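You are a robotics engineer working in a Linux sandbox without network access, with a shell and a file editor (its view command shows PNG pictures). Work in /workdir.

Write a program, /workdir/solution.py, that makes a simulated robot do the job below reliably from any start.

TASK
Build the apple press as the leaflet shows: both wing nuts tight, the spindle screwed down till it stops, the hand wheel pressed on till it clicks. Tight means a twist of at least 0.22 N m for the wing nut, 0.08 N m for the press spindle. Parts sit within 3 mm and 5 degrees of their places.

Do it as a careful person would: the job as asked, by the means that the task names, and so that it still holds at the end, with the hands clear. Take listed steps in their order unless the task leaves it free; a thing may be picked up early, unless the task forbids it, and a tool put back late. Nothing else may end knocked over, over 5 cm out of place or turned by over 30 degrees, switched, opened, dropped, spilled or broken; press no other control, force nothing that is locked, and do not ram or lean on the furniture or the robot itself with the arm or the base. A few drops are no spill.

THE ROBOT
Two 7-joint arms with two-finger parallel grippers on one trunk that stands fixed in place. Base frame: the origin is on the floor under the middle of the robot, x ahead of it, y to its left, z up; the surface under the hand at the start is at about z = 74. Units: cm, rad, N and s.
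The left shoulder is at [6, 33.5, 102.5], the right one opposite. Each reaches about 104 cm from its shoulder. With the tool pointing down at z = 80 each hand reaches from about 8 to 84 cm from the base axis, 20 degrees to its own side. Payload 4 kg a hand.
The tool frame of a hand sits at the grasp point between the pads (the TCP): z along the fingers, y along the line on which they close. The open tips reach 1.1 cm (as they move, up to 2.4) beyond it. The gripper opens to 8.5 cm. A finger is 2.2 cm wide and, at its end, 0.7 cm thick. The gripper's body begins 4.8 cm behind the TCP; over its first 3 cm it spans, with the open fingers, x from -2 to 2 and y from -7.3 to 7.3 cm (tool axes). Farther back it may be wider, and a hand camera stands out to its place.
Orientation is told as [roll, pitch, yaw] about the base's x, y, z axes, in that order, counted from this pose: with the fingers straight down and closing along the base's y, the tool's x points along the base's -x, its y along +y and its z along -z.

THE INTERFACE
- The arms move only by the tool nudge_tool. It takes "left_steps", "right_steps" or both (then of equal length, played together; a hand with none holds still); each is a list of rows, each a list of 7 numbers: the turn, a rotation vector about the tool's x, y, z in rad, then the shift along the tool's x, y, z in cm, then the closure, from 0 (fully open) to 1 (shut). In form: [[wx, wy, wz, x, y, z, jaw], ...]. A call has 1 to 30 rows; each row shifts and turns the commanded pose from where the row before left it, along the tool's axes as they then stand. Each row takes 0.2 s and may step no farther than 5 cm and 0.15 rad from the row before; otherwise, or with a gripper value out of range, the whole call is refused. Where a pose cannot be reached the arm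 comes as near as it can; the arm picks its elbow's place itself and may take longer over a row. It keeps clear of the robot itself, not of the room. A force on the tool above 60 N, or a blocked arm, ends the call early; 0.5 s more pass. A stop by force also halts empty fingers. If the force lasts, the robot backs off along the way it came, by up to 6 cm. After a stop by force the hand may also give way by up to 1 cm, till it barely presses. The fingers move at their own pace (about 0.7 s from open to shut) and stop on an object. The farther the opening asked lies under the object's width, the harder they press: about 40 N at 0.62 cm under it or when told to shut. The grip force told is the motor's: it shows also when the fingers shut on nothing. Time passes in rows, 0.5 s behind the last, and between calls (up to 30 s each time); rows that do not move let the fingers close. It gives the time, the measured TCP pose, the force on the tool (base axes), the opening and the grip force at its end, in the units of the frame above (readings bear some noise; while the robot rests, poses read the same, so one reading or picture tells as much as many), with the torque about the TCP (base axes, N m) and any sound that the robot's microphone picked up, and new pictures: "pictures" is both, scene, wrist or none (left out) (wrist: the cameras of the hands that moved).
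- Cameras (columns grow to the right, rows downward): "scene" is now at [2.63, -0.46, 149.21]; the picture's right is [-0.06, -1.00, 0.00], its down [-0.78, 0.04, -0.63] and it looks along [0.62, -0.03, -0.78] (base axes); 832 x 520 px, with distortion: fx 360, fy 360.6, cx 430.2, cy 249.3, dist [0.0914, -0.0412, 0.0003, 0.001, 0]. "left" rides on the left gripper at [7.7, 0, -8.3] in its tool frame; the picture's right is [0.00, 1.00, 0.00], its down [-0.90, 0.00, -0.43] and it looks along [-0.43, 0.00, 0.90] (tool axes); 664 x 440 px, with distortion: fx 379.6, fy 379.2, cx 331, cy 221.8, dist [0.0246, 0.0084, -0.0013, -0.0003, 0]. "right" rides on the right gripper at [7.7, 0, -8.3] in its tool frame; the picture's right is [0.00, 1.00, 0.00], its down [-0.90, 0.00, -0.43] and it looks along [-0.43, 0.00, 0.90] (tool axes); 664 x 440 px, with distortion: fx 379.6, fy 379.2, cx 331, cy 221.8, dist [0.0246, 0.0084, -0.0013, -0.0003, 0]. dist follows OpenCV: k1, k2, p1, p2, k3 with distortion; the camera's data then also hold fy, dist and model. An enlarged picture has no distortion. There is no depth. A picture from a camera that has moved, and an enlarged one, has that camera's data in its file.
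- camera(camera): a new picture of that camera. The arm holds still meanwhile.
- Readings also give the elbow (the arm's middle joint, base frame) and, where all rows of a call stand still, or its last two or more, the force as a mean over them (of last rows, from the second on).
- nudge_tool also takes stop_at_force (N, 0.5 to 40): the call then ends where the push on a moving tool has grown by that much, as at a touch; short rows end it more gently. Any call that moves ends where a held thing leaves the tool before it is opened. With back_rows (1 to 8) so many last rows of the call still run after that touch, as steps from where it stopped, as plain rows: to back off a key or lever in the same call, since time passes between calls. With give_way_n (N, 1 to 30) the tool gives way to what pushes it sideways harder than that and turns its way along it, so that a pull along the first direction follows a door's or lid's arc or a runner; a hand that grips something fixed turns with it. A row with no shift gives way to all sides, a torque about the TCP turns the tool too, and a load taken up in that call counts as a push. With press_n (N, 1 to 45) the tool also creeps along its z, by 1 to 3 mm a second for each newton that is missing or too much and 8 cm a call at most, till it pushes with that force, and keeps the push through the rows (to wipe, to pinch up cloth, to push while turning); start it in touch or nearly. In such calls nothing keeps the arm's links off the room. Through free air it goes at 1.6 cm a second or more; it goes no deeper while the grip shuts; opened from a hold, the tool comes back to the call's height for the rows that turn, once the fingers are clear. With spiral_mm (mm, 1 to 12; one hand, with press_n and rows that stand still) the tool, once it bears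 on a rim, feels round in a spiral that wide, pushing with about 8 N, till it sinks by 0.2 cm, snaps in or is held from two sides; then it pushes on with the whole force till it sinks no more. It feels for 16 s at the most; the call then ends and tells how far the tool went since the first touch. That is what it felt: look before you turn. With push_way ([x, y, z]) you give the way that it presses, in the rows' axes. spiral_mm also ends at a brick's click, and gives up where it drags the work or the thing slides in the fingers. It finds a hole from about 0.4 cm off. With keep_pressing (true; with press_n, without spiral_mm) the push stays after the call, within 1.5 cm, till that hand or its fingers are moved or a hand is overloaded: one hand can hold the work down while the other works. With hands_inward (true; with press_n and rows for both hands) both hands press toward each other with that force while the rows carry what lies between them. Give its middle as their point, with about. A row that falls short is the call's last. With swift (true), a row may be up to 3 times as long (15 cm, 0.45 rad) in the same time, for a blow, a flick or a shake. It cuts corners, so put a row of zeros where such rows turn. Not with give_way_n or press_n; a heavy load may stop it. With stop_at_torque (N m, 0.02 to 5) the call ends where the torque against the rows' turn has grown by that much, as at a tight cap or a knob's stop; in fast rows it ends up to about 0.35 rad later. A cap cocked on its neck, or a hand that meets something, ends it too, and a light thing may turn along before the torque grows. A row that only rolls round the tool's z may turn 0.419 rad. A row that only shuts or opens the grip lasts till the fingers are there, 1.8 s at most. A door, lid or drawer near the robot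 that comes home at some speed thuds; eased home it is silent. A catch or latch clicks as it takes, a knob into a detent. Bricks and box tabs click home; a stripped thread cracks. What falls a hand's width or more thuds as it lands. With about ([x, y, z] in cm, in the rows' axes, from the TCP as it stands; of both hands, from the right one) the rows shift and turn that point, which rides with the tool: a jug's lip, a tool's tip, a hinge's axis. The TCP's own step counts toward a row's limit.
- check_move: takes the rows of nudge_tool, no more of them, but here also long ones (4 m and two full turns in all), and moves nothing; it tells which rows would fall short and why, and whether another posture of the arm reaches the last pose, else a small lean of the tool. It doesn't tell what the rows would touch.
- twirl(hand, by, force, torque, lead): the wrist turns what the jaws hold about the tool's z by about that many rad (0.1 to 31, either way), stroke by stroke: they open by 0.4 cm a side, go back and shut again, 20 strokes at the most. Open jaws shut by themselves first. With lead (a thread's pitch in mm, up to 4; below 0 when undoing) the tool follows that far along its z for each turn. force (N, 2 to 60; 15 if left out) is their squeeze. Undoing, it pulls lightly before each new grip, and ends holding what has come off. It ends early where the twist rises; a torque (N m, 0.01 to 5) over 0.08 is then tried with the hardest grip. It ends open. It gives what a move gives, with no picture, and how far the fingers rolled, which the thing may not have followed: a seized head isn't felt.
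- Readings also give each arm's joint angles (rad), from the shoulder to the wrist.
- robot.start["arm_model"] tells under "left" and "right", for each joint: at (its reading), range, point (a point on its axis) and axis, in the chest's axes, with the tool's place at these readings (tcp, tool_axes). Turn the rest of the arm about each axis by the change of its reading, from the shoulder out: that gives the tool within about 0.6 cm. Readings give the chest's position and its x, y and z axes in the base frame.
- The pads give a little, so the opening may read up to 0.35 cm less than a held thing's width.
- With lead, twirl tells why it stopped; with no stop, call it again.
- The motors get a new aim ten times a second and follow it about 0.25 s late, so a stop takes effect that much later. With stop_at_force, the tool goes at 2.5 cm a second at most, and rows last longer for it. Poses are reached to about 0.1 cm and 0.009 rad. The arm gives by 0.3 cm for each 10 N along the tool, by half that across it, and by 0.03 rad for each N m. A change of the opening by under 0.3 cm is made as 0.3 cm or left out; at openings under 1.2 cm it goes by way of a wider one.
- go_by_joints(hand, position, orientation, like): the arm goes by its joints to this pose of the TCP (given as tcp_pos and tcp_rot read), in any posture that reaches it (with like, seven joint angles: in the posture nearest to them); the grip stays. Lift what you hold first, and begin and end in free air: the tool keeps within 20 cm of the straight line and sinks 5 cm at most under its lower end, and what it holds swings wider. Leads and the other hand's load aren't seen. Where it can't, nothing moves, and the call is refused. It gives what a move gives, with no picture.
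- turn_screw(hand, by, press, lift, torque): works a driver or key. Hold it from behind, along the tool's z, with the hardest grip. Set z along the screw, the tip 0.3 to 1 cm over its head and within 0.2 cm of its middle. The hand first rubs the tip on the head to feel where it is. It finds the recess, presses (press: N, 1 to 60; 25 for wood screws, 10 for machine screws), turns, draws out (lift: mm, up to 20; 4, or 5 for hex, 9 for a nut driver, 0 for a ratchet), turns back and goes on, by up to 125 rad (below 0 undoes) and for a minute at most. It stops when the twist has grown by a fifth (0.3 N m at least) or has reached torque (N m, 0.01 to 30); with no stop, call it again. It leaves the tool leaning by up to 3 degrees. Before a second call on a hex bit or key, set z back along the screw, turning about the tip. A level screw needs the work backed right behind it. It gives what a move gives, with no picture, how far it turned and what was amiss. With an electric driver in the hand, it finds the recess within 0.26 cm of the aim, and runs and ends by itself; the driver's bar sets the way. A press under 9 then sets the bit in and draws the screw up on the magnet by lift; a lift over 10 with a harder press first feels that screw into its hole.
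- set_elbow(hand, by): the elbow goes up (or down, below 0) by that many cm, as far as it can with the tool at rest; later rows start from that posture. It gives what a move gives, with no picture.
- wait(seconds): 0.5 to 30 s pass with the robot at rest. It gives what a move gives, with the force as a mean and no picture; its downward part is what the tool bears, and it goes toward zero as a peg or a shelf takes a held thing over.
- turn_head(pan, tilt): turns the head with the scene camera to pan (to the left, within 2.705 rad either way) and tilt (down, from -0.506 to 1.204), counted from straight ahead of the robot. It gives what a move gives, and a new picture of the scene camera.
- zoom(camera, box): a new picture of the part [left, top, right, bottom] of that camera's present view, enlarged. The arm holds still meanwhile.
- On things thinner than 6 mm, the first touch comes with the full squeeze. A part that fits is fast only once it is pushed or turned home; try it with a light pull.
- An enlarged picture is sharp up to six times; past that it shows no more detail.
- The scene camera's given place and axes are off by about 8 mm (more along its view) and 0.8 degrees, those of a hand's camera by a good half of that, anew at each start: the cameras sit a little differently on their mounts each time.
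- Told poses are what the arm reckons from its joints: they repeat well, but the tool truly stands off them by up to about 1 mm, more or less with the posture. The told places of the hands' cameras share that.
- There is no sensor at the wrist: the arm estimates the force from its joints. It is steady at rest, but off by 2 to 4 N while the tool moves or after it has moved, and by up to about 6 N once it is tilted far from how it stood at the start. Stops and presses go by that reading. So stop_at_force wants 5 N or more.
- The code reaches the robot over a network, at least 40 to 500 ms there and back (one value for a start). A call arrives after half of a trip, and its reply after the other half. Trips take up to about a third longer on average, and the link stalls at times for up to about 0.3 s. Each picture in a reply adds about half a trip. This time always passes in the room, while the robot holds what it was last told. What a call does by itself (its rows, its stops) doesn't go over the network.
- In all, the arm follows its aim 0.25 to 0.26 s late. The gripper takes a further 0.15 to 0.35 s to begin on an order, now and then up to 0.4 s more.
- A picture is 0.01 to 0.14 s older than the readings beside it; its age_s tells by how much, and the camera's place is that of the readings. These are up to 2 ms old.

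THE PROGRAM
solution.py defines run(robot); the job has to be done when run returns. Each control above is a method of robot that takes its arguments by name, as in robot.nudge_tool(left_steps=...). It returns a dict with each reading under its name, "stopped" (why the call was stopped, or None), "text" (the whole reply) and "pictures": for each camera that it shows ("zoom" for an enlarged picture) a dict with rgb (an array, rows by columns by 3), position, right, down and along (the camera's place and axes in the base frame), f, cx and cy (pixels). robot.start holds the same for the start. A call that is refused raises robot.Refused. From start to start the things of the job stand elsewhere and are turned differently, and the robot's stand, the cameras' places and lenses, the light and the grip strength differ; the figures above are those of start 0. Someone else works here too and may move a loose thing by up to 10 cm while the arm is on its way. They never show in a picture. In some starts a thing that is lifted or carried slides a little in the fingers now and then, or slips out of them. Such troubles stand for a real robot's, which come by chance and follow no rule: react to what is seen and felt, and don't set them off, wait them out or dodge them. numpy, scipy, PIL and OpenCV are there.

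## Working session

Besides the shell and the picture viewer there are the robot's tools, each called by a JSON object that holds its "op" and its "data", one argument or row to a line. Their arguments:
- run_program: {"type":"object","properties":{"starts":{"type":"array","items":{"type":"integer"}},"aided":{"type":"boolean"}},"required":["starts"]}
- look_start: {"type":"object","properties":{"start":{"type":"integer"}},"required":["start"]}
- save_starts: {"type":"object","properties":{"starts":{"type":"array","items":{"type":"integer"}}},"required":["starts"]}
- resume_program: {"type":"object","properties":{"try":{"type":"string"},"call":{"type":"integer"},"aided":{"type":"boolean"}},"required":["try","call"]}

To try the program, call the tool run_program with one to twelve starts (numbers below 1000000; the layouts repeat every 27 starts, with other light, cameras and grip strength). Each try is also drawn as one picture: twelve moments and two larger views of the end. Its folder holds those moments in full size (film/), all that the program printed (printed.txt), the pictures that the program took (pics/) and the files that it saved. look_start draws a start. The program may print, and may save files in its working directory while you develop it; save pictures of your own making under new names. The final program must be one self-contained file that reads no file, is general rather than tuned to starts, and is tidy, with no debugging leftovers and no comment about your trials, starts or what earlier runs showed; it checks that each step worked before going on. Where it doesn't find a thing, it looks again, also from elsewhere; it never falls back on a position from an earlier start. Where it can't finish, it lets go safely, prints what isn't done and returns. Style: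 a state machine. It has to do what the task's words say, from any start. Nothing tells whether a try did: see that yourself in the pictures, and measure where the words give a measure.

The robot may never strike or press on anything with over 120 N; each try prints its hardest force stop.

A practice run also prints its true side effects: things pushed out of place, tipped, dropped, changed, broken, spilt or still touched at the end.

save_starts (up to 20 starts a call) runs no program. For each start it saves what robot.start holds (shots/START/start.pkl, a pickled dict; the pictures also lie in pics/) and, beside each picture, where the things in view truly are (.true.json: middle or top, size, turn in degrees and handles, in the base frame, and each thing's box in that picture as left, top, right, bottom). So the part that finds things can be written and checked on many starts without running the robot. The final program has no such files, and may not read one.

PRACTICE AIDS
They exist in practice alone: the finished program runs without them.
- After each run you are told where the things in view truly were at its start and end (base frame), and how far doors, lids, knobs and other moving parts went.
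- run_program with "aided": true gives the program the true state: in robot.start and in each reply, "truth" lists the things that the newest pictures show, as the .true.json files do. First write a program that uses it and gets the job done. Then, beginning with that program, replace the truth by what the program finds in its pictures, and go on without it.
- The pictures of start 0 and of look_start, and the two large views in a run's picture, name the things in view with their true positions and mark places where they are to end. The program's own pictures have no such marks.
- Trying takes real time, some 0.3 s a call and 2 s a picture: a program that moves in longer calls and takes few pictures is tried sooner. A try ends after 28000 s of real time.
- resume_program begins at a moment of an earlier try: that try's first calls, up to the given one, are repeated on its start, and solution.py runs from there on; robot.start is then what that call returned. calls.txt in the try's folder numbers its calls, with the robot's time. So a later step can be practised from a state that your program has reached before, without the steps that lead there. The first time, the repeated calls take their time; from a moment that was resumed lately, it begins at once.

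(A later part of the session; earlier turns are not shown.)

```bash
cd /workdir && ls && wc -l src/*
```

```text
build.py
dev
montage.py
pics
runs
shots
solution.py
src
start0
tmp
   265 src/10_geometry.py
   147 src/20_shapes.py
   379 src/30_vision.py
   167 src/40_arm.py
   127 src/50_hand.py
   188 src/60_parts.py
   171 src/70_plans.py
   280 src/75_bench.py
   592 src/85_job.py
  2316 total
```

```bash
cd /workdir && cat src/85_job*
```

```text
# -------------------------------------------------------------------------------- the job

@dataclass(frozen=True, eq=False)
class Step:
    """A part starts rise above its place on the base, and is in once it is less than entry above it."""
    part: str
    mate: str
    offset: np.ndarray
    spins: int
    rise: float
    entry: float
    fasten: str = ''


IN_PAN = flat(0, 0, DECK, pi)
BEAM_TOP = SHOULDER + BEAM_THICKNESS


def first(results):
    return next(filter(None, results), None)


def slot(number):
    return IN_PAN @ turn(Z * number * pi / 5) @ shift((SLOT_RADIUS, 0, SLOT_FLOOR))


STEPS = (Step('cup', 'base', shift(SEAT), 24, 1.4, 0.2),
         Step('pan', 'base', IN_PAN, 1, 2.4, 0.45),
         *[Step('stave', 'pan', slot(number), 2, 2.6, 1.15) for number in (5, 3, 7, 4, 6, 2, 8, 1, 9, 0)],
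         Step('hoop', 'pan', lifted(IN_PAN, 8.0), 24, 2.3, 0.9),
         Step('plate', 'hoop', lifted(IN_PAN, GRATE), 24, 8.7, 0.9),
         Step('beam', 'base', shift(Z * SHOULDER), 2, 4.3, 0.9),
         *[Step('nut', 'beam', shift((*at, LEAD_IN)), 24, 1.4, 0.35, 'reach_nut') for at in POSTS],
         Step('spindle', 'beam', shift(Z * ENTERED), 24, 3.6, 0.9, 'reach_spindle'),
         Step('wheel', 'spindle', shift(Z * (SCREWED + COLLAR + WHEEL_TRAVEL)), 24, 1.7, 0.5, 'press_wheel'))
HOPS = [radius * heading(bearing) for radius, count in ((0, 1), (0.13, 5), (0.27, 9)) for bearing in fan(count)]
TOUCH = 8.0
FORK_GAP, FORK_HEIGHT, FORK_PLAY, HOVER = 1.95, 0.9, 0.5, 2.0
TIGHT, FULL_TURNS = 0.55, 5
CENTRED, TOLERANCE = 0.17, 0.3
PATIENCE = 7


class Job:
    """The state machine: each state is a method that returns the next state."""

    def __init__(self, robot):
        self.robot, self.bench = robot, Bench(robot)
        self.surveys = self.looks = self.strokes = self.stalls = 0
        self.hand = self.thing = self.plan = self.way_back = self.trouble = self.stroke = None
        self.setbacks, self.detours, self.shifts, self.turns = (Counter() for _ in range(4))
        self.state, self.step, self.reviewed, self.offsets = self.prepare, STEPS[0], False, {}

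    def run(self):
        while self.state:
            try:
                self.state = self.state()
            except (Trouble, ValueError, self.robot.Refused) as trouble:
                print(f'Setback: {trouble}.')
                self.trouble, self.state = trouble, self.recover

    # getting to know the table

    def prepare(self):
        """Parks the hands, and finds how their cameras sit."""
        for hand in self.bench.hands:
            if hand.pose[2, 3] < TABLE + 36:
                hand.slide(lifted(hand.aim, TABLE + 36 - hand.pose[2, 3]), 3.0)
        for hand in self.bench.hands:
            if not hand.swing(hand.parking(46.0)):
                self.bench.park(hand)
            for _ in range(3):
                if hand.calibrate():
                    break
                hand.slide(shift((4, -hand.sign * 6, 0)) @ hand.aim)
        return self.survey

    def survey(self):
        """Looks over the whole table for the things that are not known or lost."""
        bench = self.bench
        chart = Chart(bench.survey(3.0 * (self.surveys % 3)), (36, -72), (104, 72), 0.25)
        self.surveys += 1
        for thing in bench.things:
            if thing.lost:
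                bench.refind(chart, thing, self.seats(thing))
        for kind in KINDS.values():
            while len(bench.named(kind.name)) < kind.count and kind.name != 'stave':
                pose = bench.find(chart, kind)
                if pose is None:
                    break
                bench.things.append(Thing(kind, pose))
                if kind.name == 'rack':
                    rack = bench.things[-1]
                    bench.things += [Thing(KINDS['stave'], pose @ pocket, rack) for pocket in POCKETS]
        if self.surveys < 3 and any(len(bench.named(kind.name)) < kind.count for kind in KINDS.values()):
            return self.survey
        if bench.hull is None and bench.things:
            bench.hull = cv2.convexHull(np.vstack([thing.skin()[:, :2] for thing in bench.things]).astype(np.float32))
        return self.choose

    def search(self):
        """Looks round the place of the thing in doubt, and over the whole table if it is not there."""
        bench, thing = self.bench, self.thing
        x, y = thing.skin().mean(0)[:2]
        near = max(x - 10, 52)
        spots = [(near, y - 12), (near, y + 12), (near + 20, y + 10), (near + 20, y - 10)]
        views = bench.overlook(bench.hands[int(y < 0)], spots, np.array([x - 2, y, TABLE]))
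        chart = Chart(views, (x - 22, y - 22), (x + 22, y + 22), 0.2)
        for anchor in bench.named('base') + bench.named('rack') if views else ():
            bench.track(views, anchor)
        for suspect in filter(None, (thing.carrier, thing)):
            suspect.lost = True
            if views:
                bench.refind(chart, suspect, self.seats(suspect))
        if thing.lost:
            return self.survey
        self.looks += 1
        seen_from_afar = thing.fallen and hypot(*thing.skin().mean(0)[:2] - (x, y)) > 9
        return self.search if seen_from_afar and self.looks < 3 else self.choose

    def seats(self, thing):
        """The places in the press and in the rack into which a part may have dropped."""
        seats = [Berth(base.pose @ step.offset, base, max(step.rise, LIFT)) for base in self.bench.named('base')
                 for step in self.todo() if step.part == thing.name]
        return seats + [Berth(rack.pose @ pocket, rack) for rack in self.bench.named('rack') for pocket in POCKETS
                        if thing.name == 'stave']

    # choosing what to do

    def todo(self):
        done = [thing.step for thing in self.bench.things if thing.done]
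        return [step for step in STEPS if step not in done]

    def choose(self):
        self.plan = self.hand = None
        todo = self.todo()
        if not self.reviewed and (not todo or todo[0].part == 'beam'):
            return self.review
        if not todo:
            return self.finish
        self.step = step = todo[0]
        self.thing = first(thing for thing in self.bench.things if thing.step is step and not thing.lost)
        if self.thing:
            self.strokes = self.stalls = 0
            return getattr(self, step.fasten)
        if not self.loose('base') or not self.loose(step.part):
            raise Trouble(f'the base or the {step.part} was not found')
        self.plan = self.plan_errand() or self.plan_step()
        if not self.plan:
            stray = min(self.loose(step.part), key=lambda thing: bool(thing.carrier))
            raise Trouble(f'the {step.part} cannot be brought to its place', stray)
        self.hand, self.thing = self.plan.hand, self.plan.thing
        self.thing.pose = self.thing.pose @ self.plan.twin
        self.detours[self.thing] += not self.plan.goal.final
        return self.approach

    def loose(self, name):
        return [thing for thing in self.bench.named(name) if not thing.step and not thing.lost]

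    def goal(self, step):
        base, mates = self.bench.named('base')[0], self.bench.named(step.mate)
        return Goal(base, step.offset @ spins(step.spins), step.rise, step.entry, mates[0] if mates else None, True)

    def stages(self, thing):
        """Yields places where a part can be put down, to be taken again in another way."""
        bench = self.bench
        if thing.name == 'stave':
            base, pan, rack = (bench.named(name)[0] for name in ('base', 'pan', 'rack'))
            later = [step.offset for step in self.todo()[1:] if step.part == 'stave']
            for anchor, offsets, mate in ((base, later, pan), (rack, POCKETS, rack)):
                free = [offset @ spins(2) for offset in offsets if bench.vacant(anchor.pose @ offset, thing.kind, None)]
                yield Goal(anchor, np.reshape(free, (-1, 4, 4)), 2.6, 1.15, mate)
        for rest in thing.kind.rests:
            yield bench.open_ground(thing, rest.pose)
        if thing.fallen:
            yield bench.open_ground(thing, thing.grounded())

    def plan_step(self):
        """A plan for the present step. Parts that are already at the press go first, then stray ones."""
        goal, loose = self.goal(self.step), self.loose(self.step.part)
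        groups = ([thing for thing in loose if thing.carrier is goal.anchor],
                  [thing for thing in loose if not thing.carrier],
                  [thing for thing in loose if thing.carrier not in (goal.anchor, None)])
        return first(self.plan_for(group, goal) for group in groups if group)

    def plan_for(self, things, goal):
        """The cheapest plan to bring one of the things to the goal, or at least to a better place."""
        bench, plan, rows = self.bench, None, options(self.bench.hands, things[0].kind.grips, False)
        for thing in things:
            plan = plan_direct(rows, thing, goal, bench.obstacles(thing), plan.cost if plan else np.inf) or plan
        if plan and plan.cost < DETOUR + 2:
            return plan
        things = sorted((thing for thing in things if self.detours[thing] < PATIENCE),
                        key=lambda thing: self.ease(thing, bench.obstacles(thing)))
        for thing in things[:3]:
            obstacles, limit = bench.obstacles(thing), plan.cost if plan else np.inf
            plan = first(plan_detour(bench.hands, thing, thing.kind.grips, stage, goal, obstacles, obstacles, limit)
                         for stage in self.stages(thing)) or plan
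        return plan or first(map(self.plan_ahead, things[:1]))

    def plan_ahead(self, thing):
        """The first move for a part that has to be put down more than once, or that none of its grips fits."""
        hands, obstacles, grips = self.bench.hands, self.bench.obstacles(thing), thing.kind.grips
        stages = [stage for stage in self.stages(thing) if len(stage.offsets)]
        as_it_lies = self.bench.open_ground(thing, thing.grounded())
        return (first(plan_detour(hands, thing, grips, stage, stages[0], obstacles, obstacles) for stage in stages[1:])
                or first(plan_direct(options(hands, grips), thing, stage, obstacles) for stage in stages)
                or plan_direct(options(hands, grabs(thing, obstacles)), thing, as_it_lies, obstacles))

    def ease(self, thing, obstacles):
        return takes(options(self.bench.hands, thing.kind.grips), thing, obstacles).cheapest()[0]

    def plan_errand(self):
        """A plan to fetch a part early, where the growing press would be in the way of it later."""
        bench, early = self.bench, [step for step in self.todo() if not step.fasten]
        base, used_up = bench.named('base')[0], [thing for step in early for thing in self.loose(step.part)]
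        press = [solid for step in early for solid in KINDS[step.part].shape.placed(base.pose @ step.offset)]
        for step in self.todo()[len(early):] if early else ():
            for thing in self.loose(step.part):
                if thing.reachable or self.detours[thing] > 2:
                    continue
                left = [solid for other in bench.things if other not in (thing, *used_up) for solid in other.solids()]
                thing.reachable = self.ease(thing, Obstacles(left + press)) < DETOUR
                plan = None if thing.reachable else self.plan_fetch(thing, self.goal(step), press)
                if plan:
                    return plan
        return None

    def plan_fetch(self, thing, goal, press):
        bench, now = self.bench, self.bench.obstacles(thing)

        def plan_with(grips, rest):
            stage, later = bench.open_ground(thing, rest), Obstacles(bench.solids(thing) + press)
            return plan_detour(bench.hands, thing, grips, stage, goal, now, later)

        return plan_with(thing.kind.grips, thing.kind.rests[0].pose) or plan_with(grabs(thing, now), thing.grounded())

    # moving a part

    def approach(self):
        """Looks at the part from near by."""
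        bench, hand, thing, grip = self.bench, self.hand, self.thing, self.plan.grip
        hand.opening = grip.width + grip.spare
        bench.send(hand, bench.vantage(hand, thing.pose @ grip.tool))
        if thing.carrier:
            freedoms = spreads((0.15, 0.15, 0.03), (0.008, 0.008, 0.02))
        else:
            tilt, yaw = 0.015 * thing.fallen, 0.06 * (len(twins_at(thing.kind, thing.pose)) < 3)
            freedoms = spreads((0.3, 0.3, 0.03 + 2 * tilt), (tilt, tilt, yaw))
        planned = thing.pose
        thing.pose = bench.confirm([hand.view(grown(thing.skin(), 1.0))], thing, freedoms, margin=0.1)
        cramped = hand.room(thing.pose @ grip.tool, hand.opening, bench.obstacles(thing)) < 0
        return self.choose if cramped and distance(planned, thing.pose) > 0.2 else self.grasp

    def grasp(self):
        bench, hand, thing, grip = self.bench, self.hand, self.thing, self.plan.grip
        tool = thing.pose @ grip.tool
        bench.go(hand, backed(tool, BACK_OFF))
        if not hand.follow(line(hand.aim, tool, 0.3), stop_at_force=TOUCH):
            raise Trouble(f'the hand met something on its way to the {thing.name}', thing)
        last_look = bench.match([hand.view(grown(thing.skin(), 1.0))], thing, spreads((0.07, 0.07, 0.05), (0, 0, 0.01)))
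        if last_look.count > 30 and last_look.support < 0.2:
            raise Trouble(f'the {thing.name} is not between the fingers', thing)
        hand.open_to(0.0 if grip.rough else grip.width - 1.0)
        if hand.gap < 0.3 if grip.rough else abs(hand.gap - grip.width + 0.05) > 0.3:
            raise Trouble(f'the fingers missed the {thing.name}', thing)
        anchor, rise, obstacles = thing.carrier or bench, thing.rise, bench.obstacles(thing)
        while thing.fallen and rise < 10 and obstacles.room(thing.skin() + Z * rise, 0.0) < 0.3:
            rise += 1.0
        self.way_back = Goal(anchor, [inverse(anchor.pose) @ thing.pose], rise, 1.0)
        hand.load, hand.in_hand, hand.held_gap, thing.carrier = thing, inverse(grip.tool), hand.gap, None
        if not hand.slide(lifted(hand.aim, rise), 0.4):
            raise Trouble(f'the {thing.name} did not come up')
        return self.carry

    def seat(self):
        """Where the hand has to be for its load to be at the goal."""
        return self.plan.goal.anchor.pose @ self.plan.offset @ inverse(self.hand.in_hand)

    def carry(self):
        self.bench.go(self.hand, lifted(self.seat(), self.plan.goal.rise))
        if not self.hand.holds():
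            raise Trouble(f'the {self.thing.name} has left the fingers')
        return self.align

    def align(self):
        """Sees how the part sits in the fingers and where its mate is, and lines the two up."""
        bench, hand, thing, goal = self.bench, self.hand, self.thing, self.plan.goal
        views = [hand.view(grown(thing.skin(), 1.5))]
        closing = hand.pose[:3, 1]
        axes = frame(np.c_[unit(np.cross(closing, Z)), closing, Z])
< truncated 3 characters >     sway = (0.025, 0.025, 0.06) if hypot(*self.plan.grip.tool[:2, 3]) > 4 else (0.008, 0.025, 0.008)
        freedoms = pivoted(spreads((0.1, 0.06, 0.2), sway, axes), thing.pose, apply(hand.pose, Z * 1.8))
        match = bench.match(views, thing, freedoms)
        if match.support > 0.45 and thing.name != 'stave':
            hand.in_hand, thing.pose = inverse(hand.pose) @ match.pose, match.pose
        if goal.mate and not bench.track(views, goal.mate) and goal.mate is goal.anchor:
            raise Trouble(f'the {goal.mate.name} is not seen where it should be', goal.mate)
        hand.slide(lifted(self.seat(), goal.rise), 0.3)
        return self.insert

    def insert(self):
        """Lowers the part till it touches. If that is too early, tries again a little to the side."""
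        hand, seat, drop = self.hand, self.seat(), self.plan.grip.drop
        for hop in HOPS:
            if hop.any():
                hand.follow([lifted(hand.aim, 0.3), shift(hop) @ lifted(seat, hand.pose[2, 3] - seat[2, 3] + 0.3)])
            hand.follow(line(hand.aim, shift(hop) @ lifted(seat, drop or -1.1), 0.15), stop_at_force=TOUCH)
            height = hand.pose[2, 3] - seat[2, 3]
            if not hand.holds():
                raise Trouble(f'the {self.thing.name} has left the fingers')
            if height < -0.8:
                raise Trouble(f'the {self.thing.name} did not touch down')
            if height < self.plan.goal.entry:
                return self.release
        raise Trouble(f'the {self.thing.name} does not go in')

    def release(self):
        hand, thing, (*_, grip, goal, offset) = self.hand, self.thing, self.plan
        hand.open_to(grip.width + grip.spare)
        hand.load, thing.pose = None, goal.anchor.pose @ offset
        thing.carrier, thing.rise = None if goal.anchor is self.bench else goal.anchor, max(goal.rise, LIFT)
        hand.slide(backed(hand.aim, BACK_OFF), 0.6)
        return self.inspect

    def inspect(self):
        """Looks whether the part is where it should be. If it is not, it will be taken again."""
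        bench, hand, thing, goal = self.bench, self.hand, self.thing, self.plan.goal
        views = [hand.view(grown(thing.skin(), 1.5))]
        bench.go(hand, bench.vantage(hand, backed(hand.aim, -BACK_OFF)))
        views.append(hand.view(grown(thing.skin(), 1.5)))
        if not thing.carrier:
            turns = (0.0, -0.5, 0.5) if self.plan.grip.rough else (0.0,)
            thing.pose = bench.confirm(views, thing, spreads((0.3, 0.3, 0.03), (0, 0, 0.1)), turns)
            return self.choose
        seen = bench.confirm(views, thing, spreads((0.12, 0.12, 0.2), (0.025, 0.025, 0.02)))
        if not goal.final or not self.fits(thing, seen):
            thing.pose = seen
            if goal.final:
                raise Trouble(f'the {thing.name} does not sit right')
            return self.choose
        thing.step = self.step
        if not self.step.fasten:
            return self.advance
        thing.pose = shift(seen[:3, 3] - thing.pose[:3, 3]) @ thing.pose
        return self.choose

    def fits(self, thing, seen):
        """Tells whether a part is near enough to the pose that it should have."""
        off, tilt = apply(seen - thing.pose, thing.shape.middle), np.linalg.norm(seen[:3, 2] - thing.pose[:3, 2])
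        if self.step.fasten:
            return hypot(*off[:2]) < 0.4 and tilt < 0.2
        return hypot(*off[:2]) < 0.3 and abs(off[2]) < 0.5 and tilt < 0.07

    def advance(self):
        self.thing.done, self.reviewed = True, False
        for hand in self.bench.hands:
            hand.clicked = False
        return self.choose

    # looking the press over

    def review(self):
        """Measures how far the parts that sit loosely in the press are from the middle between the posts."""
        bench, still_open = self.bench, bool(self.todo())
        base, cup, hoop, plate, beam = (bench.named(name)[0] for name in ('base', 'cup', 'hoop', 'plate', 'beam'))
        x, y = base.pose[:2, 3]
        self.hand, self.reviewed = bench.hands[int(y < 0)], True
        views = bench.overlook(self.hand, [(x - 12, y - 13), (x - 12, y + 13)], np.array([x - 3, y, TABLE + 10]))
        if not views:
            raise Trouble('the press cannot be looked over')
        datum = base if still_open else beam
        change = bench.gauge(views, datum, 0.3).pose @ inverse(datum.pose)
        for thing in (cup, hoop, plate) if still_open else (cup, hoop):
            match = bench.gauge(views, thing, 0.2, change @ thing.pose)
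            if match.support > 0.5 and thing is not cup:
                self.offsets[thing] = (match.pose - change @ thing.pose)[:3, 3] * (1, 1, 0)
        self.thing = first(thing for thing in self.astray(CENTRED if still_open else TOLERANCE)
                           if self.shifts[thing] < 5)
        return self.centre if self.thing else self.choose

    def astray(self, limit):
        return [thing for thing, off in self.offsets.items() if hypot(*off[:2]) > limit]

    def centre(self):
        """Shifts a part into the middle, with the fingers closing along that way."""
        bench, hand, thing, off = self.bench, self.hand, self.thing, self.offsets[self.thing]
        self.shifts[thing] += 1
        take = takes(options([hand], thing.kind.grips, False), thing, bench.obstacles(thing))
        take.costs -= 10 * np.abs(take.ways[:, :, 0, :3, 1] @ unit(off))
        cost, row, column = take.cheapest()
        if cost == np.inf:
            return self.choose
        grip, planned = take.rows[row][1], take.ways[row, column, 0]

        def sighted():
            view = hand.view(grown(planned[None, :3, 3], 4.0))
            return bench.gauge([view], thing, 0.25).pose @ inverse(thing.pose) @ planned

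        hand.opening = grip.width + grip.spare
        bench.send(hand, bench.vantage(hand, planned))
        tool = sighted()
        bench.go(hand, backed(tool, BACK_OFF))
        if hand.slide(tool, 0.3, stop_at_force=TOUCH):
            tool = tool @ shift(Y * (inverse(tool) @ sighted())[1, 3])
            hand.follow([tool])
            hand.open_to(grip.width - 1.0)
            hand.slide(shift(-off) @ tool, 0.1, stop_at_force=15)
            hand.open_to(grip.width + grip.spare)
        hand.slide(backed(hand.aim, BACK_OFF), 0.6)
        return self.review

    # fastening

    def height(self):
        """How far the part in work is above the foot of the base."""
        return self.thing.pose[2, 3] - self.bench.named('base')[0].pose[2, 3]

    def sink(self, turned, pitch):
        self.turns[self.thing] += turned / (2 * pi)
        self.thing.pose = lifted(self.thing.pose, -pitch * turned / (2 * pi))

    def check_home(self, height):
        """A part that has come to a stop has to be low enough, or to have gone round often enough."""
        if self.height() > height and self.turns[self.thing] < FULL_TURNS:
            raise Trouble(f'the {self.thing.name} has jammed on its way down')

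    def count_stroke(self, most):
        self.strokes += 1
        if self.strokes > most:
            raise Trouble(f'the {self.thing.name} does not come to a stop')

    def comes_tight(self, step, idle):
        """Turns on in small steps, and tells whether the twist at rest grows well above the idle one and stays."""
        high = 0
        for _ in range(12):
            high = high + 1 if self.hand.twist() - idle > TIGHT - 0.1 * high else 0
            if high == 2:
                return True
            self.hand.follow([step @ self.hand.aim])
        return False

    def reach_nut(self):
        self.hand, pose = plan_pointing(self.bench.hands, apply(self.thing.pose, Z * FORK_HEIGHT), FORK_GAP, HOVER)
        self.hand.opening = FORK_GAP
        self.bench.send(self.hand, pose)
        return self.turn_nut

    def turn_nut(self):
        """One stroke, with the fingers as a fork to either side of the wings."""
        bench, hand, nut = self.bench, self.hand, self.thing
        self.count_stroke(22)
        views = []
        for turns in (fan(4, pi), (0.0,)):
            views.append(hand.view(grown(nut.skin(), 1.0)))
            spread = 0.1 if self.strokes > 1 else 0.15
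            nut.pose = bench.confirm(views, nut, spreads((spread, spread, 0.06), (0, 0, 0.15)), turns)
            start = wrap(hand.wound() + yaw_of(hand.aim) - yaw_of(nut.pose) + 0.9, pi) - 0.9
            hand.roll(start - hand.wound(), 0.35)
        fork = shift(apply(nut.pose, Z * FORK_HEIGHT) - apply(hand.aim, Z * tip(FORK_GAP))) @ hand.aim
        if not hand.follow([lifted(fork, HOVER), *line(lifted(fork, HOVER), fork, 0.4)], stop_at_force=TOUCH):
            raise Trouble('the fingers did not get round the nut')
        idle, tight = hand.twist(), False
        if not hand.roll(1.85 - start, 0.15 if self.height() > BEAM_TOP + 0.2 else 0.08, stop_at_torque=0.45):
            tight = self.comes_tight(turn(hand.aim[:3, 2] * 0.05, hand.aim[:3, 3]), idle)
        turned = max(hand.wound() - start - FORK_PLAY, 0.0)
        nut.pose = nut.pose @ turn(-Z * turned)
        self.sink(turned, NUT_PITCH)
        hand.roll(-0.2, 0.1)
        hand.slide(lifted(hand.aim, HOVER), 0.7)
        if not tight:
            return self.turn_nut
        self.check_home(BEAM_TOP + 0.3)
        return self.advance

    def reach_spindle(self):
        bench, spindle = self.bench, self.thing
        self.hand, tool = plan_strokes(bench.hands, spindle, bench.obstacles(spindle))
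        self.hand.opening, self.stroke = KNURL_WIDTH + 1.0, inverse(spindle.pose) @ tool
        bench.send(self.hand, backed(tool, BACK_OFF))
        views = [self.hand.view(grown(spindle.skin(), 1.0))]
        spindle.pose = bench.confirm(views, spindle, spreads((0.1, 0.1, 0.15), (0, 0, 0)))
        if not self.hand.follow(line(self.hand.aim, spindle.pose @ self.stroke, 0.3), stop_at_force=TOUCH):
            raise Trouble('the fingers did not get round the spindle')
        return self.turn_spindle

    def turn_spindle(self):
        """One stroke, with the knurl between the fingers."""
        bench, hand, spindle = self.bench, self.hand, self.thing
        self.count_stroke(50)

        def tool(turned, sunk=0.0):
            return lifted(spindle.pose, -sunk) @ turn(Z * (STROKE / 2 - turned)) @ self.stroke

        views = [hand.view(grown(spindle.skin(), 1.0))]
        hand.follow([tool(turned) for turned in np.linspace(angle(hand.aim, tool(0)), 0, 14)])
        views.append(hand.view(grown(spindle.skin(), 1.0)))
        match = bench.match(views, spindle, spreads((0.04, 0.04, 0.06), (0, 0, 0)))
        if match.support > spindle.kind.support:
            spindle.pose = match.pose
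        hand.follow([tool(0)])
        hand.open_to(KNURL_WIDTH - 1.0)
        if abs(hand.gap - KNURL_WIDTH) > 0.5:
            hand.open_to(KNURL_WIDTH + 1.0)
            raise Trouble('the fingers missed the spindle', spindle)
        begin = hand.pose
        way = [tool(turned, (SPINDLE_PITCH + 0.2) * turned / (2 * pi)) for turned in np.linspace(0, STROKE, 17)[1:]]
        tight = (not hand.follow(way, stop_at_torque=0.35)
                 and self.comes_tight(turn(-Z * 0.03, spindle.pose[:3, 3]), min(hand.twist(), 0.2)))
        turned = angle(begin, hand.pose)
        self.stalls = self.stalls + 1 if turned < STROKE / 2 else 0
        self.sink(turned, SPINDLE_PITCH)
        hand.open_to(KNURL_WIDTH + 1.0)
        if not tight and self.stalls < 4:
            return self.turn_spindle
        hand.slide(backed(hand.aim, BACK_OFF), 0.6)
        self.check_home(SCREWED + 0.4)
        return self.advance

    def press_wheel(self):
        """Pushes on the hub with the closed finger tips, harder and harder, till it clicks."""
        bench, wheel = self.bench, self.thing
        hand, pose = plan_pointing(bench.hands, apply(wheel.pose, Z * HUB), 0.0, HOVER)
        self.hand, hand.opening = hand, 0.0
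        out = pose[:3, 2] * (1, 1, 0)
        pose = shift(unit(out) * min(0.7, 10 * hypot(*out[:2]))) @ pose @ turn(Z * pi / 2)
        bench.send(hand, pose)
        hand.follow(line(pose, lifted(pose, -HOVER - 1.5), 0.15), stop_at_force=TOUCH)
        if abs(pose[2, 3] - HOVER - hand.pose[2, 3]) > 0.8:
            raise Trouble('the fingers did not meet the wheel', wheel)
        for force in (15, 25, 35, 45, 45):
            hand.follow([hand.aim] * 8, press_n=force, push_way=(-hand.aim[2, :3]).tolist())
            if hand.clicked:
                break
        hand.slide(lifted(pose, 2), 0.5)
        if not any(either.clicked for either in bench.hands):
            raise Trouble('the wheel has not clicked')
        return self.advance

    # when something goes wrong, and at the end

    def recover(self):
        """Puts back what is held, gets the hand clear, and looks for what is in doubt."""
        hand, doubt = self.hand, getattr(self.trouble, 'doubt', None)
        self.setbacks[self.step] += 1
        if self.plan:
            self.thing.shunned.append((hand, self.plan.grip.tool))
        if hand and hand.holds() and self.plan.goal is not self.way_back:
            hand.slide(lifted(hand.aim, max(lifted(self.seat(), self.plan.goal.rise)[2, 3] - hand.aim[2, 3], 0)), 0.5)
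            self.plan = self.plan._replace(goal=self.way_back, offset=self.way_back.offsets[0])
            if doubt:
                doubt.lost = True
            return self.carry
        if hand and hand.load:
            if hand.holds():
                height = hand.load.skin()[:, 2].min() - TABLE
                hand.slide(lifted(hand.aim, -height - 0.5), 0.3, stop_at_force=TOUCH)
            doubt, hand.load = hand.load, None
            doubt.pose, self.reviewed = doubt.grounded(), False
        if hand and self.setbacks[self.step] <= PATIENCE + 1:
            self.withdraw(hand)
        if self.setbacks[self.step] > PATIENCE:
            return self.finish
        if doubt and not doubt.seen:
            doubt.decoys.append(doubt.pose)
        self.plan, self.thing, self.looks = None, doubt, 0
        return self.search if doubt else self.choose if hand else self.survey

    def withdraw(self, hand):
        if self.plan:
            hand.open_to(self.plan.grip.width + self.plan.grip.spare)
        if hand.room(hand.aim, hand.opening, self.bench.obstacles()) < 1.0:
            hand.slide(backed(hand.aim, BACK_OFF), 0.6)

    def finish(self):
        for hand in self.bench.hands:
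            with contextlib.suppress(Trouble, self.robot.Refused):
                self.bench.park(hand)
        undone = ', '.join(dict.fromkeys(step.part for step in self.todo()))
        if undone:
            print(f'Not done: {undone}.')
        for thing in self.astray(TOLERANCE):
            print(f'Not done: the {thing.name} is {np.linalg.norm(self.offsets[thing]):.2f} cm off its place.')
        if not undone and not self.astray(TOLERANCE):
            print('The apple press is built.')
        return None


def run(robot):
    Job(robot).run()
```

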